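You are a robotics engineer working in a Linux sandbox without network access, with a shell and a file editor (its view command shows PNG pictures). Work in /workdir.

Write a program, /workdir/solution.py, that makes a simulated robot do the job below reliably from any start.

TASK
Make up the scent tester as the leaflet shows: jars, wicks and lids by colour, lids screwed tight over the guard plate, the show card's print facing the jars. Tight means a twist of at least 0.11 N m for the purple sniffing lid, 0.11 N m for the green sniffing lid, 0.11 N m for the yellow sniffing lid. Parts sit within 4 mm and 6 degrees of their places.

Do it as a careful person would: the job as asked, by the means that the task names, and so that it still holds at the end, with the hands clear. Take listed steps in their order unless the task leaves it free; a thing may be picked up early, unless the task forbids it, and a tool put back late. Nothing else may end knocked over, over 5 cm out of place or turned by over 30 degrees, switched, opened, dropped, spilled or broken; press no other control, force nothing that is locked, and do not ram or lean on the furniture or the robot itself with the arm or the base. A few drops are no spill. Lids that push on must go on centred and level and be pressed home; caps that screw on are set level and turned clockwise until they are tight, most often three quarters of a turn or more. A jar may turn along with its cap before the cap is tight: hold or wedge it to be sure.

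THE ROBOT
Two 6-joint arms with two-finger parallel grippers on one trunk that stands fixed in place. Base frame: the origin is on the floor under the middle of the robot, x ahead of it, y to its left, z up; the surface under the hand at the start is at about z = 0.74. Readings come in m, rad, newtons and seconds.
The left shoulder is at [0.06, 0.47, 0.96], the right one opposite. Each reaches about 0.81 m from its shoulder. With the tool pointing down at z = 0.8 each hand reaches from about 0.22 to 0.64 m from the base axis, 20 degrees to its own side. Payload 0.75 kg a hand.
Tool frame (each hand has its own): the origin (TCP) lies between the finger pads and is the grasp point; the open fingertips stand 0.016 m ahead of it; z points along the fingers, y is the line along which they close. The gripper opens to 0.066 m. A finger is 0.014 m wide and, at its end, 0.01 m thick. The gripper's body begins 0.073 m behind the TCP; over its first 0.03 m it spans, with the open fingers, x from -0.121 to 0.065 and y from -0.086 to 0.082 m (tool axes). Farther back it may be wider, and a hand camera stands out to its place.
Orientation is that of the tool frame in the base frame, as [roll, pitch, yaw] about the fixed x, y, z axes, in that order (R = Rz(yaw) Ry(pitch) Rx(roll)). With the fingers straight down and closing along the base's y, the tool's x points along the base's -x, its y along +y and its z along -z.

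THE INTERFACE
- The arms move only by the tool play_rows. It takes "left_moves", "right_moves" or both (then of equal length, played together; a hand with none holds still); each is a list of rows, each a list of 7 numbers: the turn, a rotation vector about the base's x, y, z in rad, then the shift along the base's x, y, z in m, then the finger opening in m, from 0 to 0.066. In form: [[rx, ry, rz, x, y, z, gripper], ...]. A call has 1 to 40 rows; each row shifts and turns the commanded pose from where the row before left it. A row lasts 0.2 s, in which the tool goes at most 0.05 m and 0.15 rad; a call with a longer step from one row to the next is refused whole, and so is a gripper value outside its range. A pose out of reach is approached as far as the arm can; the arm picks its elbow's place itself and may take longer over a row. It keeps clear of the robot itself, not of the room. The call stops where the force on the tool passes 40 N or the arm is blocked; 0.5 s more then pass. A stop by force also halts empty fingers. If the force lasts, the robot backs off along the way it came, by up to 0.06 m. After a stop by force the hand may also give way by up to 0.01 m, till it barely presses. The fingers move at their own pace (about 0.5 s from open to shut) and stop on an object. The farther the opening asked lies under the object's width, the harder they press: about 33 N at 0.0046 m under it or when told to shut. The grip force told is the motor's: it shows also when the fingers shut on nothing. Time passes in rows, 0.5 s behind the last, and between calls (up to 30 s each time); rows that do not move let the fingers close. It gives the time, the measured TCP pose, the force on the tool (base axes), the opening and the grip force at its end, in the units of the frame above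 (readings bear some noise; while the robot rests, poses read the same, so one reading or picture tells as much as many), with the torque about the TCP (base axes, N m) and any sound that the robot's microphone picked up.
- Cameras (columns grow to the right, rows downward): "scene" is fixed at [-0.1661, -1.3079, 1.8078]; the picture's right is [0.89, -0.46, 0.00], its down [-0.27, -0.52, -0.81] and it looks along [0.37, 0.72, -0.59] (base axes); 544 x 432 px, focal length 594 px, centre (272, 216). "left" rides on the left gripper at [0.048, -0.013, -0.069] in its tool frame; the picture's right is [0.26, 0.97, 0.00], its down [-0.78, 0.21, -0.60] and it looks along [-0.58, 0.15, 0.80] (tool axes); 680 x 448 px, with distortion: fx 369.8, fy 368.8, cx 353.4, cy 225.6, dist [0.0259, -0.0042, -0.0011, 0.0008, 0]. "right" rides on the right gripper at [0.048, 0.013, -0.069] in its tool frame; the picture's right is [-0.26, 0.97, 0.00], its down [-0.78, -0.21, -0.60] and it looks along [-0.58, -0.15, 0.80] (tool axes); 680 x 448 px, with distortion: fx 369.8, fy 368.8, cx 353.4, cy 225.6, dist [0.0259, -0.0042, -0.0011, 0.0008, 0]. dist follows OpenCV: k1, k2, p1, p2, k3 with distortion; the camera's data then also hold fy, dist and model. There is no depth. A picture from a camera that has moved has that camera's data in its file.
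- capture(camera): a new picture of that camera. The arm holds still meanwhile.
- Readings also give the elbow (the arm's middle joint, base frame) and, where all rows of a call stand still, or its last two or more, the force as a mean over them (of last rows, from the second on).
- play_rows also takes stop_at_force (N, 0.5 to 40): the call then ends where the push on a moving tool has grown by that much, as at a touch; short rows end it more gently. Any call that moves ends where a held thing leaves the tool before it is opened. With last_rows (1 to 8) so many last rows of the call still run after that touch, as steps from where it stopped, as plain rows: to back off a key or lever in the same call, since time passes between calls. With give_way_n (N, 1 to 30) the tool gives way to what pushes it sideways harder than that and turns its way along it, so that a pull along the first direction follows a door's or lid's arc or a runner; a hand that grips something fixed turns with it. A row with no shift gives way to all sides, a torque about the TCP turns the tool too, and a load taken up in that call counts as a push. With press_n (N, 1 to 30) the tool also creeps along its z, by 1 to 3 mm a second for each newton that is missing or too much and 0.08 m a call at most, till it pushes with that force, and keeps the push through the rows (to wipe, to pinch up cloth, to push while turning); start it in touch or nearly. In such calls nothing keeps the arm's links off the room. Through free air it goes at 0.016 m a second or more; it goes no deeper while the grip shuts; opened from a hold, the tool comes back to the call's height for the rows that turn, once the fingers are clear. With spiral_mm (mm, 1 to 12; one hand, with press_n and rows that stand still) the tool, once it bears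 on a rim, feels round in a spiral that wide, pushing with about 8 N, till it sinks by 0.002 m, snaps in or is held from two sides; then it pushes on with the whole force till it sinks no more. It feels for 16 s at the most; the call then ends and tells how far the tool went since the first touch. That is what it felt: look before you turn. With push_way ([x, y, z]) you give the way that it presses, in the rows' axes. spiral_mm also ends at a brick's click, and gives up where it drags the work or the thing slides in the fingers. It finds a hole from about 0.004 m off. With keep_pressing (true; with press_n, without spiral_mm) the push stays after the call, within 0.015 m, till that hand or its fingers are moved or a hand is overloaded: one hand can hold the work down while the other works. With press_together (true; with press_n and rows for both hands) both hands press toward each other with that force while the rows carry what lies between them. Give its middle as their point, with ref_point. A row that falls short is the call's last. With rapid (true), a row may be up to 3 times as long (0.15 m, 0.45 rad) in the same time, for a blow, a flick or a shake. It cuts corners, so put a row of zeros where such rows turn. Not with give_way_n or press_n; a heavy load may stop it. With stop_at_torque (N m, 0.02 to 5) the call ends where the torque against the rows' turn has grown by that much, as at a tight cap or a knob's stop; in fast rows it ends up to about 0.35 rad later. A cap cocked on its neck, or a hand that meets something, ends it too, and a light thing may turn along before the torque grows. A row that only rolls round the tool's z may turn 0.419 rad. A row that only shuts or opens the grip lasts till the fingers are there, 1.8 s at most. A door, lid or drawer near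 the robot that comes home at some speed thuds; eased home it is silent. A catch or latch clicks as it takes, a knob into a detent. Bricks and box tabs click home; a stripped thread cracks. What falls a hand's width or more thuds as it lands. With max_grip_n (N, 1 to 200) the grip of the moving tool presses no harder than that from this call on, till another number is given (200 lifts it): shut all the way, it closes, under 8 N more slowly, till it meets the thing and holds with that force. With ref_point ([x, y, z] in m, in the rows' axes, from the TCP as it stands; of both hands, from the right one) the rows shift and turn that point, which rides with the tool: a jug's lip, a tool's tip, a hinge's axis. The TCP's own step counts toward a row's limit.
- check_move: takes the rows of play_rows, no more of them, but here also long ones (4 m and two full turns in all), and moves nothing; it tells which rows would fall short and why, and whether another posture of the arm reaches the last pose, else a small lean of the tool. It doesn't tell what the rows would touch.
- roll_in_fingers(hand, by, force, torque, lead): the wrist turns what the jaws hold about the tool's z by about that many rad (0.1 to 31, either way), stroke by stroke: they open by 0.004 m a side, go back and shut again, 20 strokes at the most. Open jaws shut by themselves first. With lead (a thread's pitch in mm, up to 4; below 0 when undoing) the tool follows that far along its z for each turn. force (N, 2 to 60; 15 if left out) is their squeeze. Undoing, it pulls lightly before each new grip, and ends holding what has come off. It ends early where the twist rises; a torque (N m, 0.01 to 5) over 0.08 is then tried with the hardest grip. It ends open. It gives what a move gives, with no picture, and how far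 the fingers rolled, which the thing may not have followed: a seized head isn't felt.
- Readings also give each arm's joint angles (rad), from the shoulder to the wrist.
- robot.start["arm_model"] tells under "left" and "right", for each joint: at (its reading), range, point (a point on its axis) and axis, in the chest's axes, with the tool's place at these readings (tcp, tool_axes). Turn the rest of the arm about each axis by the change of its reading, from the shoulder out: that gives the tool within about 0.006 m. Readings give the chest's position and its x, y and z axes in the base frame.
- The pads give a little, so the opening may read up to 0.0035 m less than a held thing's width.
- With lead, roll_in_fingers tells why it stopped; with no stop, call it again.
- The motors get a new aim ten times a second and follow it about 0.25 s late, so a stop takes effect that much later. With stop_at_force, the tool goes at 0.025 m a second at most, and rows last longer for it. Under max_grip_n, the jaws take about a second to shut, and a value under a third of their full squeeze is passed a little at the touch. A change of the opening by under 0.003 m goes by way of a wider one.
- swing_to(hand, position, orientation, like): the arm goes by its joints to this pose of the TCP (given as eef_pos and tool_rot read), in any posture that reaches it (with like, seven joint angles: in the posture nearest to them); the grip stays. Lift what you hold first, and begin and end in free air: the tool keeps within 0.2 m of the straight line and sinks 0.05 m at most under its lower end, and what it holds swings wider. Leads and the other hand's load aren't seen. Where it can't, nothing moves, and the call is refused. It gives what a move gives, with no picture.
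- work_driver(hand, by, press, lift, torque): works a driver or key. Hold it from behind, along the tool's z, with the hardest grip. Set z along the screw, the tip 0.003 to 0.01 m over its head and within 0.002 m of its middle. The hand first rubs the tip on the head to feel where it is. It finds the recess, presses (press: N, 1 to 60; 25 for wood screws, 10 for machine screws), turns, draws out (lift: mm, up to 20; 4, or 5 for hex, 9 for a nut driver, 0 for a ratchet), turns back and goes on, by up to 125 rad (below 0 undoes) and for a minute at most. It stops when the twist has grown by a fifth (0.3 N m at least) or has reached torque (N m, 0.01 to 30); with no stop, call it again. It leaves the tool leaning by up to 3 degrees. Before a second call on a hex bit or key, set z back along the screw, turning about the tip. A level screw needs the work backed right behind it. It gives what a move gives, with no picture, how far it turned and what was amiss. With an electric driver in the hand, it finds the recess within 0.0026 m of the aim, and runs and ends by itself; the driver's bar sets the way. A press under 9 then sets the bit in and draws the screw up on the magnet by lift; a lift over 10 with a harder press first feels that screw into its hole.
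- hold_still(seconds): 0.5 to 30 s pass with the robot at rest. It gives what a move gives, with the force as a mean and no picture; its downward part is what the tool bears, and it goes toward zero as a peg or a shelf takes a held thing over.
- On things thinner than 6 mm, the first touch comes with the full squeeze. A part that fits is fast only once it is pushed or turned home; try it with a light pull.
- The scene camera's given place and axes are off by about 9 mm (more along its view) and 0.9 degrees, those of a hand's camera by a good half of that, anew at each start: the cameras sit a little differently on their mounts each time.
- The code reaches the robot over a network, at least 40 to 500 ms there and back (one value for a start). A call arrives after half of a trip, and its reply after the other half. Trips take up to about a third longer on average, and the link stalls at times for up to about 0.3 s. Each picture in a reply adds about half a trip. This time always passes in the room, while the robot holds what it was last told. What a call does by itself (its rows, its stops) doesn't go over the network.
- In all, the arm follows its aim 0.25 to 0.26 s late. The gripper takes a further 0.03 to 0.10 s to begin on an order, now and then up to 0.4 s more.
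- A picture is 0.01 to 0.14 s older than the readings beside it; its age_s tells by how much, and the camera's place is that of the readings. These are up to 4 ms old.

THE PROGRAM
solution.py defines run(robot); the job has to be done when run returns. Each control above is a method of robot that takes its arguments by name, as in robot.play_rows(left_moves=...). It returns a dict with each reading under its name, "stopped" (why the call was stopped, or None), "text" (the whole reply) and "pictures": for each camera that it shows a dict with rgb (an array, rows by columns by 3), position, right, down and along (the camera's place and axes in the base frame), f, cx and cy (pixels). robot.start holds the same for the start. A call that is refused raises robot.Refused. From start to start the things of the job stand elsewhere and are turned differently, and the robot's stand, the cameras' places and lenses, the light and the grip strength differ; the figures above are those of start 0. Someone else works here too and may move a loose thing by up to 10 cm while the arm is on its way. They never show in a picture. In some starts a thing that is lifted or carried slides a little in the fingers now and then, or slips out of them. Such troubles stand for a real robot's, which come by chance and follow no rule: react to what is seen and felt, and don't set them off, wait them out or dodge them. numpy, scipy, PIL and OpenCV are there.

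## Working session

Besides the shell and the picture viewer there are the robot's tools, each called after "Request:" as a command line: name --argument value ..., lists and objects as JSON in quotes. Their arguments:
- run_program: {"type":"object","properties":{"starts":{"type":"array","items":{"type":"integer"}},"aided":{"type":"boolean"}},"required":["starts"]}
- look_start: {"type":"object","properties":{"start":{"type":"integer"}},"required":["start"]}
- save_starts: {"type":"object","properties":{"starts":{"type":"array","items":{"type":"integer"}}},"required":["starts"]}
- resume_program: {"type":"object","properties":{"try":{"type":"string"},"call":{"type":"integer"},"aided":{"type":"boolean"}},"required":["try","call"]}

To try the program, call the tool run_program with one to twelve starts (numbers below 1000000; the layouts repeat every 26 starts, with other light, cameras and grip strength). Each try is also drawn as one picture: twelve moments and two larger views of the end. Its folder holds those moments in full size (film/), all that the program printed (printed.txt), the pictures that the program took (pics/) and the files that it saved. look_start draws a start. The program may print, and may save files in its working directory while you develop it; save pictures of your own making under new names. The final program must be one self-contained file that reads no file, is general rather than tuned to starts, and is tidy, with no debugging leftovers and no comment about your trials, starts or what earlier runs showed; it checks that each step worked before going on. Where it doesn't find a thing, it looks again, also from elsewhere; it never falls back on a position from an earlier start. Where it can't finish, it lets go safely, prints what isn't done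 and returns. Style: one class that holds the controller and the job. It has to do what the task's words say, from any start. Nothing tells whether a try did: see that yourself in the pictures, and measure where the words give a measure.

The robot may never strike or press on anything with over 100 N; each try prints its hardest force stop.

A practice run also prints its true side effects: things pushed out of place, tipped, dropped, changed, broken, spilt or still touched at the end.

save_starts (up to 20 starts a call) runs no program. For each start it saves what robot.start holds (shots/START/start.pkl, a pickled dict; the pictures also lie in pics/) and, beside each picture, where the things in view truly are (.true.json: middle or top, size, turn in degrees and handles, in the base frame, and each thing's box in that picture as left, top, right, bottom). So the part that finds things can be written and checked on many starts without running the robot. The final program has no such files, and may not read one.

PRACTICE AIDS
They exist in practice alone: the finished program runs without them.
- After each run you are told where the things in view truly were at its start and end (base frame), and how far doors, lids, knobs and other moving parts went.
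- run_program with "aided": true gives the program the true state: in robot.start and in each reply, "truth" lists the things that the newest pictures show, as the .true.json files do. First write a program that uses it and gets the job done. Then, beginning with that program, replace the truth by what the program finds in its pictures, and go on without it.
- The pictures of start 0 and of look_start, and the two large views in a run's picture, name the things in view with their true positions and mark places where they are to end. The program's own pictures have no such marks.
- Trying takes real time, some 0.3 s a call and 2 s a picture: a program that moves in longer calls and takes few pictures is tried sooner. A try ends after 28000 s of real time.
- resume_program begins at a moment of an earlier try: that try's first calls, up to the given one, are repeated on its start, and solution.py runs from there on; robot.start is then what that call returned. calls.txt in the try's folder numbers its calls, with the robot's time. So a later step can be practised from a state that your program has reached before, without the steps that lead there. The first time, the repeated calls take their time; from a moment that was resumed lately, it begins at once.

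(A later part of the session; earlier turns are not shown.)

```bash
cd /workdir/dev; cat src/c_pictures.py src/d_arms.py
```

```text
# ---------------------------------------------------------------- pictures

# Hue range, saturation range and the width in pixels of print or glare that is closed over.
PALETTE = {"purple": (235, 300, 0.22, 1, 7), "green": (80, 145, 0.2, 1, 7), "yellow": (38, 65, 0.42, 1, 7),
           "teal": (148, 205, 0.14, 1, 13), "table": (15, 42, 0.17, 0.42, 1),
           "grey": (0, 360, 0, 0.15, 1), "pale": (0, 360, 0, 0.17, 7)}

# The weights of red, green and blue that tell a colour from grey, even under glare.
TINTS = {"purple": (0.3, -1, 0.7), "green": (-0.6, 1, -0.4), "yellow": (0.3, 0.7, -1), "teal": (-1, 0.5, 0.5)}

# How far a fit may turn and shift a thing, about and along its x, y and z.
UNCALIBRATED = np.array([0.06, 0.06, 0.1, 0.01, 0.01, 0.015])
ON_TABLE = np.array([0.002, 0.002, 0.3, 0.01, 0.01, 0.0003])
IN_HOLDER = np.array([0.03, 0.002, 0.1, 0.005, 0.005, 0.0005])
NEAR = np.array([0.005, 0.005, 0.1, 0.004, 0.004, 0.001])
OTHER_EYE = np.array([0.01, 0.01, 0.02, 0.003, 0.003, 0.003])
SEATED = np.array([0.01, 0.01, 0.02, 0.001, 0.001, 0.001])
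RELEASED = np.array([0.08, 0.08, 0.08, 0.002, 0.002, 0.004])
ON_THREAD = np.array([0.03, 0.03, 0.01, 0.0005, 0.0005, 0.003])
IN_FINGERS = np.array([0.02, 0.1, 0.02, 0.003, 0.001, 0.003])
ACROSS_FINGERS = np.array([0.02, 0.001, 0.02, 0.0001, 0.001, 0.0001])


def project(view, points):
    """Pixels of points given in the camera's frame."""
    depth = np.maximum(points[..., 2], 0.005)
    u, v = np.clip(points[..., 0] / depth, -4, 4), np.clip(points[..., 1] / depth, -4, 4)
    k1, k2, p1, p2 = view.distortion[:4]
    r2 = np.minimum(u * u + v * v, 2.0)
    radial = 1 + k1 * r2 + k2 * r2 * r2
    return np.stack([u * radial + 2 * p1 * u * v + p2 * (r2 + 2 * u * u),
                     v * radial + p1 * (r2 + 2 * v * v) + 2 * p2 * u * v], -1) * view.focal + view.centre


def pixels_of(view, pose, points):
    return project(view, apply(inv(view.camera) @ pose, points))


def sample(image, pixels, order=cv2.INTER_LINEAR):
    """The image at pixels of any array shape, 0 outside it."""
    flat = pixels.reshape(-1, 2).astype(np.float32)
    padded = np.vstack([flat, np.zeros((-len(flat) % 512 + 512, 2), np.float32)]).reshape(-1, 512, 2)
    values = cv2.remap(image, padded, None, order)
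    return values.reshape(-1, *image.shape[2:])[:len(flat)].reshape(*pixels.shape[:-1], *image.shape[2:])


def silhouette(view, solids, margin=0):
    """Mask of convex solids, each given as a pose and its corners."""
    mask = np.zeros(view.rgb.shape[:2], np.uint8)
    for pose, corners in solids:
        points = apply(inv(view.camera) @ pose, corners)
        if points[:, 2].max() > 0.01:
            cv2.fillConvexPoly(mask, cv2.convexHull(project(view, points).round().astype(np.int32)), 1)
    return cv2.dilate(mask, np.ones((2 * margin + 1,) * 2)) > 0


def colour_maps(rgb):
    hue, saturation, value = cv2.split(cv2.cvtColor(cv2.GaussianBlur(rgb, (0, 0), 0.8), cv2.COLOR_RGB2HSV))
    maps = {}
    for name, (hue_low, hue_high, low, high, gap) in PALETTE.items():
        mask = (hue >= hue_low) & (hue <= hue_high) & (saturation >= low) & (saturation <= high)
        mask &= value > {"pale": 75, "grey": 45}.get(name, 12)
        mask = cv2.morphologyEx(mask.astype(np.uint8), cv2.MORPH_OPEN, np.ones((3, 3)))
        maps[name] = cv2.morphologyEx(mask * np.uint8(255), cv2.MORPH_CLOSE, np.ones((gap, gap)))
    return maps


def best_of(fits):
    return max(fits, key=lambda fit: fit.met * fit.share, default=None)


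def trace_edges(view, points, tangents, inwards, colours, reach):
    """Looks across each predicted edge sample (camera frame) for the edge itself.

    Gives the found pixel, the inward normal in the picture and whether an edge was found."""
    pixels = project(view, points)
    along = project(view, points + 1e-4 * tangents) - pixels
    along /= norm(along, axis=1, keepdims=True) + 1e-12
    normals = along[:, ::-1] * (1, -1)
    normals *= np.sign(((project(view, points + 1e-4 * inwards) - pixels) * normals).sum(1, keepdims=True))
    steps = np.arange(-reach - 3, reach + 3.1, 0.5)
    line = pixels[:, None] + steps[:, None] * normals[:, None]
    profile = sum(sample(view.rgb, line + k * along[:, None], cv2.INTER_CUBIC) for k in (-1.2, 0, 1.2)) / 3
    slope = 2 * gaussian_filter1d(profile, 1.6, axis=1, order=1)
    strength = norm(slope, axis=2)
    fitting = np.where((colours == "bright")[:, None], slope.sum(2) > 0, 1.0)
    for colour in set(colours) & set(view.maps):
        rows = colours == colour
        shown = sample(view.maps[colour], line[rows]) / 255
        fitting[rows] = np.roll(shown, -5, 1) - np.roll(shown, 5, 1)
        if colour in TINTS and reach <= 4:
            tint = profile[rows] @ TINTS[colour] / (profile[rows].mean(2) + 10)
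            fitting[rows] += np.roll(tint, -4, 1) - np.roll(tint, 4, 1) > 0.06
    peaks = (strength >= np.roll(strength, 1, 1)) & (strength > np.roll(strength, -1, 1)) & (strength > 2.5)
    merit = peaks * (abs(steps) <= reach) * (fitting > 0.4) * np.sqrt(strength) * np.exp(-(steps / reach) ** 2)
    best, rows = merit.argmax(1).clip(1, len(steps) - 2), np.arange(len(points))
    before, top, after = (strength[rows, best + k] for k in (-1, 0, 1))
    offset = steps[best] + 0.25 * (before - after) / np.minimum(before - 2 * top + after, -1e-6)
    found = pixels + offset[:, None] * normals
    return found, normals, (merit[rows, best] > 0) & (sample(view.open, found) > 0.9)


class ScentTester:
    """The controller of the two arms and the job that they do. A hitch in any step raises RuntimeError."""

    def __init__(self, robot):
        self.robot = robot
        self.reply = robot.start
        self.things = make_things()
        self.parts = [thing for thing in self.things.values() if thing.grasps]
        self.base = self.things["base"]
        self.calibrated, self.unsurveyed, self.shaken, self.attempts = False, True, False, 0
        self.table_top = np.empty((0, 2))
        self.arms = {}
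        for hand in HANDS:
            tool = read_tool(robot.start, hand)
            joints = inverse(hand, inv(shoulder(hand)) @ tool)
            mount = inv(tool) @ read_camera(robot.start["pictures"][hand])
            self.arms[hand] = Record(joints=joints, aim=joints, bias=np.zeros(6), width=OPEN, opening=OPEN,
                                     given_mount=mount, mount=mount, root=shoulder(hand), offsets=np.zeros(6),
                                     white=np.full(3, 170.0), held=None, grip=None, gripped=0.0)

    # ------------------------------------------------------------ moving

    def anchor(self, hand):
        """Commands an arm to stay where it is, so that its aim is known from then on; tells whether the robot took that."""
        joints = self.arms[hand].joints
        aim = joints - lags(joints)[0]
        pose = shoulder(hand) @ forward(hand, aim)
        try:
            self.note(self.robot.swing_to(hand=hand, position=pose[:3, 3].tolist(), like=list(self.reply[hand + "_joint angles"]),
                                          orientation=Rotation.from_matrix(pose[:3, :3]).as_euler("xyz").tolist()))
        except self.robot.Refused:
            return False
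        self.arms[hand].aim, self.arms[hand].bias = aim, np.zeros(6)
        return True

    def tool(self, hand, joints=None):
        """Where the tool truly is at these joint readings."""
        arm = self.arms[hand]
        return arm.root @ forward(hand, (arm.joints if joints is None else joints) + arm.offsets)

    def joints_for(self, hand, pose):
        arm = self.arms[hand]
        return inverse(hand, inv(arm.root) @ pose) - arm.offsets

    def note(self, reply):
        self.reply = reply
        for hand, arm in self.arms.items():
            arm.joints = inverse(hand, inv(shoulder(hand)) @ read_tool(reply, hand))
            arm.opening = reply[hand + "_opening"]
            if arm.held:
                arm.held.pose = self.tool(hand) @ arm.grip

    def play(self, hand, aims, rest=2, **options):
        """Commands a row of joint aims."""
        arm = self.arms[hand]
        poses = forward(hand, np.array([arm.aim, *aims]))
        rows = []
        for step in difference(poses[1:], poses[:-1]) if len(aims) else []:
            count = int(max(norm(step[:3]) / 0.145, norm(step[3:]) / 0.048)) + 1
            rows += [[*(step / count).tolist(), arm.width]] * count
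        rows += [[0.0] * 6 + [arm.width]] * rest
        for first in range(0, len(rows), 40):
            self.note(self.robot.play_rows(**{hand + "_moves": rows[first:first + 40]}, **options))
            if self.reply["stopped"]:
                reason, arm.aim = self.reply["stopped"], arm.joints - lags(arm.joints)[0]
                self.anchor(hand)
                raise RuntimeError(f"the {hand} arm was stopped: {reason}")
        if len(aims):
            arm.aim = aims[-1]
        if self.has_lost_hold(hand):
            raise RuntimeError(f"the {arm.held.name} has slipped from the fingers")

    def has_lost_hold(self, hand):
        arm = self.arms[hand]
        return arm.held is not None and arm.opening < arm.gripped - min(0.008, arm.gripped / 2)

    def follow(self, hand, waypoints, pace=0.04, free=True):
        """Moves through joint waypoints, aiming past each by the joints' friction.

        In free air, a share of the error that is left is taken as a bias of the commanded pose."""
        arm = self.arms[hand]
        aims, last = [], arm.joints
        sag, play = lags(last)
        lead = np.clip((arm.aim + sag - last) / play, -1, 1) * (0.5, 0.7, 0.5, 0.5, 0.5, 0.5)
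        for joints in np.clip(waypoints, JOINT_LOW - 0.06, JOINT_HIGH + 0.06):
            change = joints - last
            lead = np.where(abs(change) > 1e-4, np.tanh(change / JOINT_EASE), lead)
            step = difference(*forward(hand, np.array([joints, last])))
            count = int(max(norm(step[3:]), 0.3 * norm(step[:3]), 0.2 * abs(change).max()) / pace) + 1
            for target in np.linspace(last, joints, count + 1)[1:]:
                sag, play = lags(target)
                aims.append(target + lead * play - sag)
            last = joints
        self.play(hand, aims)
        error = difference(*forward(hand, np.array([arm.joints, last])))
        if norm(error[3:]) > 0.03:
            if not self.anchor(hand):
                self.relax(hand)
            raise RuntimeError(f"the {hand} arm doesn't follow its way")
        if free:
            bias = np.clip(arm.bias + 0.3 * error, -BIAS_LIMIT, BIAS_LIMIT)
            arm.aim, arm.bias = inverse(hand, stepped(forward(hand, arm.aim), bias - arm.bias)), bias

    def slopes(self, hand, joints, point):
        """How a point of the tool turns and shifts, in base axes, with each joint."""
        poses = self.tool(hand, joints + np.vstack([np.zeros(6), 1e-5 * np.eye(6)])) @ shift(*point)
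        return difference(poses[1:], poses[0]).T / 1e-5

    def correction(self, hand, goal, point):
        """Joints that bring a point of the tool to its place at goal, sparing joints that need hardly move."""
        joints = self.arms[hand].joints
        scale = JOINT_STRIDE * max(1.0, abs(self.joints_for(hand, goal) - joints).max() / 0.01)
        free, change = np.ones(6, bool), np.zeros(6)
        for sweep in range(5):
            error = difference(goal @ shift(*point), self.tool(hand, joints + change) @ shift(*point)) / LEEWAY
            slope = self.slopes(hand, joints + change, point) / LEEWAY[:, None] * free
            change = change + np.linalg.solve(slope.T @ slope + np.diag(scale ** -2.0), slope.T @ error - change / scale ** 2)
            if sweep in (2, 3):
                free &= abs(change) > JOINT_STILL
                change = change * free
        return joints + change

    def error(self, hand, goal, point=(0, 0, 0)):
        return difference(goal @ shift(*point), self.tool(hand) @ shift(*point))

    def settle(self, hand, goal, point, tolerance, height=2.5 * MM, tries=4):
        """Brings a point of the tool to its place at goal, by as many corrections as it takes."""
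        for attempt in range(tries + 2):
            error = self.error(hand, goal, point)
            placed = norm(error[3:5]) < tolerance and abs(error[5]) < height
            aligned = norm(error[:2]) < 25 * tolerance and abs(error[2]) < 10 * tolerance
            if placed and aligned or attempt >= tries and norm(error[3:]) < 4 * MM or norm(error[3:]) > 0.05:
                break
            self.follow(hand, [self.correction(hand, goal, point)], pace=0.015)
        if norm(self.error(hand, goal, point)[3:]) > 0.008:
            raise RuntimeError(f"the {hand} hand doesn't get to where it should")

    def slide(self, hand, goal, pace=0.012, free=True):
        """Moves the tool to goal on a straight line."""
        start = self.tool(hand)
        count = int(norm(goal[:3, 3] - start[:3, 3]) / 0.015) + 1
        steps = difference(goal, start) * np.linspace(0, 1, count + 1)[1:, None]
        self.follow(hand, self.joints_for(hand, stepped(start, steps)), pace, free)

    def relax(self, hand):
        """Takes back whatever push the arm's aim puts on the things that it touches."""
        arm = self.arms[hand]
        self.play(hand, [arm.joints - lags(arm.joints)[0]], rest=1)

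    def fingers(self, hand, width, force=FULL_GRIP):
        self.arms[hand].width = width
        self.play(hand, [], rest=2 if force == FULL_GRIP else 5, max_grip_n=force)

    def travel(self, hand, goal):
        """Moves through free air to a tool pose, over whatever is in the way."""
        arm = self.arms[hand]
        end = np.clip(self.joints_for(hand, goal), JOINT_LOW - 0.01, JOINT_HIGH + 0.01)
        ends, points, ways = self.tool(hand, np.array([arm.joints, end])), self.moving_points(hand), []
        for height in (0, 0.85, 0.88, 0.92, 0.96, 1.0, 1.05)[3 * self.unsurveyed:]:
            rise = height - ends[:, 2, 3]
            raised = np.clip(self.joints_for(hand, shift(z=rise) @ ends), JOINT_LOW + 0.05, JOINT_HIGH - 0.05)[rise > 0.005]
            way = np.array([arm.joints, *raised, end])
            samples = np.vstack([np.linspace(a, b, int(abs(b - a).max() / 0.05) + 2) for a, b in zip(way, way[1:])])
            gaps = self.gaps(self.tool(hand, samples), points, arm.held, self.hand_cloud(OTHER[hand]))
            shortfall = (np.minimum(gaps[[0, -1]].min(0) - MM, 0.025) - gaps.min(0)).max()
            ways.append((shortfall, way))
            if shortfall <= 0:
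                break
        way = min(ways, key=lambda entry: entry[0])[1]
        self.follow(hand, np.repeat(way[1:], 2, 0), pace=0.03 if arm.held else 0.04)

    def park(self, hand):
        if norm(self.error(hand, parking(hand))[3:]) > 0.05:
            self.travel(hand, parking(hand))

    def is_parked(self, hand):
        return not self.arms[hand].held and norm(self.error(hand, parking(hand))[3:]) < 0.05
```

```bash
cd /workdir/dev; cat src/e_seeing.py src/f_calib.py
```

```text
    # ------------------------------------------------------------ seeing

    def look(self, hand):
        """A picture by a hand's camera, with its colours sorted and the robot masked out."""
        picture = self.robot.capture(camera=hand)["pictures"][hand]
        view = Record(hand=hand, raw=picture["rgb"], joints=self.arms[hand].joints, distortion=picture["dist"],
                      focal=np.array([picture["f"], picture["fy"]]), centre=np.array([picture["cx"], picture["cy"]]) - 0.5)
        self.develop(view)
        return view

    def develop(self, view):
        arm = self.arms[view.hand]
        tool = self.tool(view.hand, view.joints)
        view.camera = tool @ arm.mount
        view.rgb = view.raw * (170 / arm.white).astype(np.float32)
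        view.maps = colour_maps(view.rgb)
        solids = [(tool, corners) for corners in finger_corners(arm.opening)]
        other = OTHER[view.hand]
        solids += [(self.tool(other), corners) for corners in finger_corners(self.arms[other].opening) + body_corners()]
        hidden = silhouette(view, solids, 6)
        if not self.calibrated:
            dark = cv2.morphologyEx((view.raw.max(2) < 42).astype(np.uint8), cv2.MORPH_OPEN, np.ones((9, 9)))
            hidden |= cv2.dilate(dark, np.ones((11, 11))) > 0
        view.open = np.pad(~hidden[4:-4, 4:-4], 4).astype(np.float32)

    def others(self, ignored):
        return [thing for thing in self.things.values() if thing.pose is not None and thing is not ignored]

    def bystanders(self, thing):
        return [other for other in self.others(thing) if other.kind != "neighbour"]

    def holder_of(self, thing):
        return next((hand for hand, arm in self.arms.items() if arm.held is thing), None)

    def loose_parts(self):
        return [part for part in self.parts if part.pose is not None and part.seat is None and not self.holder_of(part)]

    def visible_edges(self, thing, pose, view):
        """Indices of the edge samples that the view should show, and which of them lie before their own colour."""
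        edges = thing.shape.edges
        eye = (inv(pose) @ view.camera)[:3, 3]
        sight = eye - edges.point
        index = np.flatnonzero(((sight * edges.front).sum(1) > 0) & ((sight * edges.back).sum(1) < 0))
        index = index[sample(view.open, pixels_of(view, pose, edges.point[index])) > 0.9]
        sight = sight[index] / norm(sight[index], axis=1, keepdims=True)
        across = np.cross(sight, edges.tangent[index])
        across *= np.sign((across * edges.inward[index]).sum(1, keepdims=True)) / (norm(across, axis=1, keepdims=True) + 1e-9)
        beside = edges.point[index] - 1.5 * MM * across
        hidden, faint = np.zeros((2, len(index)), bool)
        for other in [thing] + self.bystanders(thing):
            local = np.eye(4) if other is thing else inv(other.pose) @ pose
            start, points = apply(local, [eye])[0], apply(local, beside)
            alike, solid = np.isin(edges.colour[index], (other.colour, "blank")), np.ones(len(index), bool)
            margin = 2.5 * MM if thing is self.base and other.kind in ("plate", "card") else -0.3 * MM
            if other.kind == "jar" and thing.kind == "wick":
                inner = apply(local, edges.point[index])
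                mouth = inner + (start - inner) * (JAR_TOP * MM - inner[:, 2:]) / (start[2] - inner[:, 2:])
                solid = norm(mouth[:, :2], axis=1) > (JAR_BORE - 0.5) * MM
            for number, piece in enumerate(other.shape.pieces):
                middle = piece.corners.mean(0) - start
                near = norm(np.cross(sight @ local[:3, :3].T, middle), axis=1) < norm(piece.half) + 0.004
                near &= (edges.piece[index] != number) if other is thing else True
                for flags, rows, limit in ((hidden, near & solid, 1 - 2.5 * MM / norm(eye)),
                                           (hidden if other is thing else faint, near & alike, 9.0)):
                    if rows.any():
                        flags[rows] |= pierces(start, points[rows], piece, limit, margin)
        return index[~hidden], faint[~hidden]

    def fit(self, thing, views, start, spread, pivot=None, reaches=(14, 8, 4, 2.5, 2)):
        """Lays a thing's edges on those in the views. spread: how far it may turn and shift about pivot.

        Gives the pose, the number of edge samples that were met and expected, and the share of the two."""
        pivot = footing(start) if pivot is None else pivot
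        edges, inner, step = thing.shape.edges, inv(pivot) @ start, np.zeros(6)
        for reach in reaches:
            pose, traces, expected = pivot @ motion(step) @ inner, [], 0
            for view in views:
                index, faint = self.visible_edges(thing, pose, view)
                if reach > 4 and (~faint).sum() >= 12:
                    index, faint = index[~faint], faint[~faint]
                expected += len(index) - 0.4 * faint.sum()
                if len(index):
                    local = inv(view.camera) @ pose
                    found, normals, good = trace_edges(
                        view, apply(local, edges.point[index]), edges.tangent[index] @ local[:3, :3].T,
                        edges.inward[index] @ local[:3, :3].T, np.where(faint, "plain", edges.colour[index]), reach)
                    traces.append((view, apply(inner, edges.point[index[good]]), found[good], normals[good], index[good]))
            if not traces:
                return Record(pose=start, share=0.0, met=0, expected=0)
            for scale in (reach / 2, reach / 4, reach / 6, reach / 6):
                misses, slopes = [], []
                for view, points, found, normals, _ in traces:
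                    local, moved = inv(view.camera) @ pivot, apply(motion(step), points)
                    seen = apply(local, moved)
                    misses.append(((found - project(view, seen)) * normals).sum(1))
                    pull = normals * view.focal / seen[:, 2:]
                    pull = np.c_[pull, -(pull * seen[:, :2]).sum(1) / seen[:, 2]] @ local[:3, :3]
                    slopes.append(np.c_[np.cross(moved - step[3:], pull), pull])
                miss, slope = np.concatenate(misses), np.vstack(slopes)
                weighted = slope.T / (1 + (miss / scale) ** 2) / max(1.0, scale) ** 2
                information = weighted @ slope + np.diag(spread ** -2.0)
                step = step + np.linalg.solve(information, weighted @ miss - step / spread ** 2)
        met = int((abs(miss) < 1.0).sum())
        return Record(pose=pivot @ motion(step) @ inner, share=met / max(expected, met), met=met, expected=expected,
                      doubt=np.sqrt(np.diag(inv(information))), miss=miss, traces=traces)

    def evidence(self, thing, view, colour):
        """+1 where the view shows the colour, -1 where it doesn't, 0 where other things or the robot explain it."""
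        shown = view.maps[colour] > 0
        unknown = np.zeros_like(shown)
        for other in self.bystanders(thing):
            covered = silhouette(view, [(other.pose, piece.corners) for piece in other.shape.pieces], 2)
            alike = other.colour == colour or {other.colour, colour} == {"pale", "grey"} or other.kind == "leaflet"
            unknown |= covered if alike else covered & ~shown
            if other.kind == "base" and colour in COLOURS:
                unknown |= silhouette(view, [(other.pose, ring(28, 10, BASE_TOP, middle=(POCKET_X[colour], -53)))], 2)
        return cv2.blur(np.where(unknown, 0, np.where(shown, 1, -1)).astype(np.float32) * view.open, (3, 3))

    def candidates(self, thing, views, rest, low, high, count=3):
        """Likely poses of a thing that stands as rest says, with x, y and yaw between low and high."""
        form = thing.shape
        maps = [{colour: self.evidence(thing, view, colour) for colour, _, _ in form.fill} for view in views]

        def score(places, fill):
            poses, total = shift(places[:, 0], places[:, 1], TABLE) @ turn("z", places[:, 2]) @ rest, 0.0
            for view, shown in zip(views, maps):
                merit = sum(weight * sample(shown[colour], pixels_of(view, poses, points)).mean(1) for colour, weight, points in fill)
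                if form.face is not None:
                    merit *= ((view.camera[:3, 3] - poses[:, :3, 3]) * (poses[:, :3, :3] @ form.face)).sum(1) > 0
                total += merit
            return total
        span = high[2] - low[2]
        yaws = low[2] + np.linspace(0, span, int(span * max(norm(piece.half) for piece in form.pieces) / 0.014) + 1, endpoint=False)
        x, y = grid(np.arange(low[0], high[0], form.cell), np.arange(low[1], high[1], form.cell))
        colour, _, points = form.fill[0]
        heart = apply(rest, points).mean(0) * (0, 0, 1) + np.stack(grid((-0.6, 0.6), (-0.6, 0.6), [0]), -1) * (
            0.04 if thing.kind == "plate" else form.cell)
        glimpsed = sum(sample(shown[colour], pixels_of(view, shift(x, y, TABLE), heart)).max(1) > 0.5
                       for view, shown in zip(views, maps)) > 0
        if not np.any(glimpsed):
            return []
        places = np.array([np.c_[x[glimpsed], y[glimpsed], np.full(glimpsed.sum(), yaw)] for yaw in yaws])
        sparse = [(colour, weight, points[::1 + len(points) // 9]) for colour, weight, points in form.fill]
        scores = np.concatenate([score(row, sparse) for row in places])
        places, results = places.reshape(-1, 3), []
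        for _ in range(count + 2):
            place = places[scores.argmax()]
            turned = abs((places[:, 2] - place[2] + span / 2) % span - span / 2)
            scores[(norm(places[:, :2] - place[:2], axis=1) < 0.02) & (turned < 0.5)] = -np.inf
            for size in (0.6, 0.5, 0.3, 0.15):
                trials = place + np.stack(grid(*[(0, -size, size)] * 3), -1) * (form.cell, form.cell, span / len(yaws))
                merits = score(trials, form.fill)
                place = trials[merits.argmax()]
            if all(norm((place - other) * (1, 1, 0.05)) > 0.005 for _, other in results):
                results.append((merits.max(), place))
        return [shift(*place[:2], TABLE) @ turn("z", place[2]) @ rest
                for merit, place in sorted(results, key=lambda result: -result[0])[:count] if merit > 0.2]

    def put(self, thing, pose):
        """Notes where a thing is, and with it, whatever goes along."""
        thing.pose, hand = pose, self.holder_of(thing)
        if hand:
            self.arms[hand].grip = inv(self.tool(hand)) @ pose
        elif thing is self.base:
            for part in self.parts:
                if part.seat is not None:
                    part.pose = None if pose is None else pose @ part.seat
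        elif thing.seat is not None:
            thing.seat = None if pose is None else inv(self.base.pose) @ pose
        elif thing.kind == "card" and pose is not None:
            self.things["holder"].pose = footing(pose, TABLE)

    def locate(self, thing, views, low=(0.29, -0.55), high=(0.8, 0.45)):
        """Seeks a thing on the table in these views; tells whether it was found."""
        fits, holder, best = [], self.things["holder"].pose, None
        for number, rest in enumerate(thing.rests):
            yaws = (0, 2 * np.pi / (1 if number else thing.shape.symmetry))
            for pose in self.candidates(thing, views, rest, (*low, yaws[0]), (*high, yaws[1])):
                self.put(thing, pose)
                fits.append(self.fit(thing, views, pose, IN_HOLDER if thing.kind == "card" else ON_TABLE))
            best = best_of(fits)
            if best and best.share > 0.7 and best.met > 20:
                break
        found = best is not None and best.share > (0.35 if len(views) > 1 else 0.7) and best.met > 20
        self.things["holder"].pose = holder
        self.put(thing, best.pose if found else None)
        self.unsurveyed |= not found
        return found

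    def locate_at_home(self, part, views):
        """Seeks a part that has gone missing at its place on the base."""
        fit = self.fit(part, views, self.goal(part) if part.kind == "lid" else self.base.pose @ part.home, RELEASED)
        if fit.share > 0.6 and fit.met > 20:
            part.pose, part.seat = fit.pose, inv(self.base.pose) @ fit.pose

    def locate_leaflet(self, views):
        """Finds the line of the leaflet's foot at the back of the table, and then its place along that line."""
        leaflet = self.things["leaflet"]
        poses = self.candidates(leaflet, views, np.eye(4), (0.6, -0.3, -1.8), (0.9, 0.2, -1.35), 5)
        best = line = best_of([self.fit(leaflet, views, pose, ON_TABLE) for pose in poses])
        for along in sorted(np.arange(-0.27, 0.28, 0.015), key=abs) if line else ():
            if best.share < 0.85:
                best = best_of([best, self.fit(leaflet, views, line.pose @ shift(along), ON_TABLE, reaches=(14, 6, 2.5))])
        leaflet.pose = best.pose if best and best.share > 0.35 else None

    def survey_poses(self, hand, attempt):
        side, mount = SIDE[hand], self.arms[hand].mount
        aside = about((0.45, 0, 0), turn("z", (0, 0.35, -0.35)[attempt]))
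        for (x, y), azimuth, tilt in (((0.44, 0.06), -0.6, 0.1), ((0.43, 0.27), -0.1, -0.1), ((0.6, 0.1), -0.8, 0.15),
                                      ((0.6, 0.26), 0.5, 0.15)):
            yield aside @ aimed(mount, pointing_down(azimuth * side, tilt), (x, y * side - 0.04, TABLE), 0.38)

    def survey(self):
        """Looks over the table, from one place after another, till everything that stands on it is found."""
        leaflet = self.things["leaflet"]
        sought = [self.base] + [part for kind in ("card", "jar", "lid", "wick", "plate") for part in self.parts if part.kind == kind]
        sought = [thing for thing in sought if thing.seat is None and not self.holder_of(thing)]
        for attempt in range(3):
            views = []
            for hand in HANDS:
                if not self.arms[hand].held:
                    self.park(OTHER[hand])
                    for pose in self.survey_poses(hand, attempt):
                        self.travel(hand, pose)
                        views.append(self.look(hand))
            for thing in sought:
                if thing.pose is not None and thing.seat is None:
                    fit = self.fit(thing, views, thing.pose, IN_HOLDER if thing.kind == "card" else ON_TABLE)
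                    self.put(thing, fit.pose if fit.share > 0.35 or fit.expected < 20 else None)
            for thing in sought:
                if thing.pose is None and thing.missed_at is not None and self.base.pose is not None:
                    self.locate_at_home(thing, views)
                if thing.pose is None:
                    self.locate(thing, views)
                if leaflet.pose is None and thing.kind == "card":
                    self.locate_leaflet(views)
            if all(thing.pose is not None for thing in sought + [leaflet]):
                break
        self.unsurveyed = False
        for hand in HANDS:
            side, zone = SIDE[hand], self.things[hand + " neighbour"]
            reaches = [(apply(part.pose, part.shape.corners)[:, 1] * side).max() + 0.05 for part in self.loose_parts()]
            reach = max(reaches + [0.3 if zone.pose is None else zone.pose[1, 3] * side])
            zone.pose = shift(0.55, reach * side, TABLE) @ np.diag([1, side, 1, 1])
        self.map_table(views)

    def map_table(self, views):
        """Notes points of this work place that lie well inside the table's edges."""
        right, left = (self.things[hand + " neighbour"].pose[1, 3] for hand in HANDS[::-1])
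        cells = np.stack(np.broadcast_arrays(np.arange(0.2, 0.8, 0.005)[:, None], np.arange(right, left, 0.005), TABLE), -1)
        bare = sum(sample(view.open * (view.maps["table"] > 0), pixels_of(view, np.eye(4), cells)) for view in views) > 0.9
        inner = cv2.erode(bare.astype(np.uint8), np.ones((9, 9)), borderValue=0) > 0
        self.table_top = np.vstack([self.table_top, cells[inner, :2]])

    def watch(self, view):
        """Makes sure that the loose parts close to the camera are still at their places."""
        for part in self.loose_parts():
            colour, _, points = part.shape.fill[0]
            pixels = pixels_of(view, part.pose, points)
            bare = sample(view.open * (view.maps[colour] == 0), pixels).mean()
            if part.kind != "card" and bare > 0.7 and norm(part.pose[:3, 3] - view.camera[:3, 3]) < 0.3:
                if sample(self.evidence(part, view, colour), pixels).mean() < -0.7:
                    middle = part.pose[:2, 3]
                    self.locate(part, [view], middle - 0.13, middle + 0.13)
                    raise RuntimeError(f"the {part.name} isn't where it was")

    def sight(self, thing, view, spread=NEAR):
        """Measures a thing anew from close by, where it should be.

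        A view that makes it out badly is passed over if it was missed and then found at this very place before."""
        is_base = thing is self.base
        if thing.shape.symmetry == ROUND and thing.pose[2, 2] > 0.9:
            spread = spread * (1, 1, 0.01, 1, 1, 1)
        fit = self.fit(thing, [view], footing(thing.pose, TABLE) if is_base else thing.pose, spread)
        if fit.share > (0.6 if is_base else 0.5) and fit.expected >= 8:
            self.put(thing, fit.pose)
            return
        confirmed = thing.missed_at is not None and norm(thing.missed_at - thing.pose[:2, 3]) < 6 * MM
        if fit.expected < (60 if is_base else 8) or confirmed and fit.share > 0.2:
            return
        if not self.holder_of(thing):
            thing.missed_at, thing.seat = thing.pose[:2, 3], None
            self.locate(thing, [] if thing.kind == "card" else [view], thing.missed_at - 0.13, thing.missed_at + 0.13)
        raise RuntimeError(f"the {thing.name} isn't where it was")

    def second_view(self, hand):
        """A picture by a hand that looks on, placed by the base that it shows."""
        view = self.look(hand)
        fit = self.fit(self.base, [view], self.base.pose, OTHER_EYE)
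        if fit.share > 0.5:
            view.camera = self.base.pose @ inv(fit.pose) @ view.camera
        return view

    def measure_held(self, hand, views):
        """Finds how the held thing lies in the fingers. The first view is the hand's own, which tells best across them."""
        thing, pivot, fits = self.arms[hand].held, self.tool(hand) @ shift(z=PINCH), []
        for swing, x, z in [(0, 0, 0)] + list(product((0, -0.15, 0.15, -0.3, 0.3), (0, -0.005, 0.005), (0.002, 0.008))):
            start = pivot @ shift(x, 0, z) @ turn("y", swing) @ inv(pivot) @ thing.pose
            fits.append(self.fit(thing, views, start, IN_FINGERS, pivot))
            if fits[-1].share > 0.8 - 0.005 * len(fits):
                break
        best = best_of(fits)
        if best.share < 0.45:
            raise RuntimeError(f"the {thing.name} can't be made out in the fingers")
        if len(views) > 1:
            best = self.fit(thing, views[:1], best.pose, ACROSS_FINGERS, pivot)
        self.put(thing, best.pose)

    # ------------------------------------------------------------ calibrating

    def solve_calibration(self, sightings):
        """Fits each arm's camera mount, joint offsets and shoulder to what it saw of the base.

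        Gives how far each sighting is from the fit, in units of its noise."""
        base = self.base
        spread = np.r_[CALIBRATION_SPREAD, CALIBRATION_SPREAD, 0.05, 0.05, 0.3]
        first, values = footing(base.pose, TABLE), np.zeros(len(spread))

        def unpack(values, hand):
            own = values[..., 18 * HANDS.index(hand):][..., :18]
            return (self.arms[hand].given_mount @ motion(own[..., :6]), own[..., 6:12], shoulder(hand) @ motion(own[..., 12:]),
                    first @ shift(values[..., 36], values[..., 37]) @ turn("z", values[..., 38]))
        for sweep in range(12):
            trials, misses = values + np.vstack([0 * spread, 1e-6 * np.eye(len(spread))]), []
            for hand, joints, seen in sightings:
                mount, offsets, root, place = unpack(trials, hand)
                misses.append(as_step(inv(place) @ root @ forward(hand, joints + offsets) @ mount @ seen) / SIGHTING_NOISE)
            misses = np.stack(misses, 1)
            sizes = norm(misses[0], axis=1)
            misses = (misses / np.hypot(1, sizes / 4 * (sweep > 3))[:, None]).reshape(len(trials), -1)
            slope = (misses[1:] - misses[0]) / 1e-6
            values -= np.linalg.solve(slope @ slope.T + np.diag(spread ** -2.0), slope @ misses[0] + values / spread ** 2)
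        for hand, arm in self.arms.items():
            arm.mount, arm.offsets, arm.root, base.pose = unpack(values, hand)
        return sizes

    def see_base(self, hand, whites):
        """Measures the base in a new picture, however badly the arm is calibrated. Gives a sighting, or None."""
        arm, base = self.arms[hand], self.base
        view = self.look(hand)
        if not whites:
            brightness = view.raw.min(2)
            arm.white = np.median(view.raw[brightness >= np.percentile(brightness, 97)], 0)
            self.develop(view)

        def refine(pose):
            for reaches in ((20, 14, 10, 6), (10, 6, 4, 2.5, 2)):
                fit = self.fit(base, [view], pose, UNCALIBRATED, reaches=reaches)
                pose = fit.pose
            return fit
        fits = [refine(base.pose)] if whites else []
        if not fits or fits[0].share < 0.8:
            fits += map(refine, self.candidates(base, [view], np.eye(4), (0.3, -0.35, 0), (0.68, 0.3, 2 * np.pi)))
        best = best_of(fits)
        if best is None or best.share < 0.68 or best.met < 200:
            return None
        pixels = pixels_of(view, best.pose, probes("pale", 1, range(-80, 81, 20), (22, 32, 42), [BASE_TOP])[2])
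        whites += list(sample(view.raw, pixels)[sample(view.open, pixels) > 0.9])
        arm.white = np.median(whites, 0) if whites else arm.white
        if base.pose is None:
            base.pose = best.pose
        return hand, view.joints, inv(view.camera) @ best.pose

    def viewpoints(self, hand, target, distances):
        """Tool poses, well within an arm's reach, from which its camera looks at a target."""
        azimuth, tilt, roll, distance = grid(np.linspace(-1.3, 1.3, 9), np.linspace(-0.5, 0.5, 6), np.linspace(-0.4, 0.4, 5), distances)
        orientations = turn("z", azimuth_from(hand, target) + azimuth) @ turn("x", roll) @ pointing_down(0, tilt)
        tools = aimed(self.arms[hand].mount, orientations, target, distance)
        joints = self.joints_for(hand, tools)
        return tools[(joint_margin(joints) > 0.08) & (abs(joints[:, 3]) < 1.1)]

    def calibrate_arm(self, hand, attempt, sightings):
        """Adds an arm's sightings of the base, from well above everything; tells whether they all agree."""
        arm, overviews = self.arms[hand], list(self.survey_poses(hand, attempt))
        whites, visited, count, sizes = [], [arm.joints], 0, np.zeros(1)
        while count < 8 and len(visited) < 16 and sizes.max() < 25:
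            if self.base.pose is not None:
                tools = self.viewpoints(hand, self.base.pose[:3, 3] + 0.02 * UP, (0.2, 0.25, 0.3))
                tools = tools[(tools[:, 2, 3] > 0.895) & (tools[:, 0, 3] < 0.5)]
                novelty = norm((self.joints_for(hand, tools)[:, None] - visited) * (2, 1.5, 1, 1, 1, 0.7), axis=2).min(1)
                self.travel(hand, tools[novelty.argmax() if count else novelty.argsort()[len(tools) // 4]])
            elif overviews:
                self.travel(hand, overviews.pop(0))
            else:
                break
            visited.append(arm.joints)
            sighting = self.see_base(hand, whites)
            if sighting:
                sightings.append(sighting)
                sizes, count = self.solve_calibration(sightings), count + 1
        return count >= 6 and (sizes > 8).sum() <= 2 and sizes.max() < 25

    def calibrate(self):
        """Finds out where the tools and cameras of both arms truly are; each attempt looks from other places."""
        attempt, sightings, self.base.pose = self.attempts % 3, [], None
        self.attempts += 1
        for hand in HANDS:
            self.anchor(hand)
        for hand in HANDS[::-1 if attempt == 1 else 1]:
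            self.park(OTHER[hand])
            if not self.calibrate_arm(hand, attempt, sightings):
                raise RuntimeError(f"the {hand} arm's sightings of the base don't agree")
        self.calibrated = True
```

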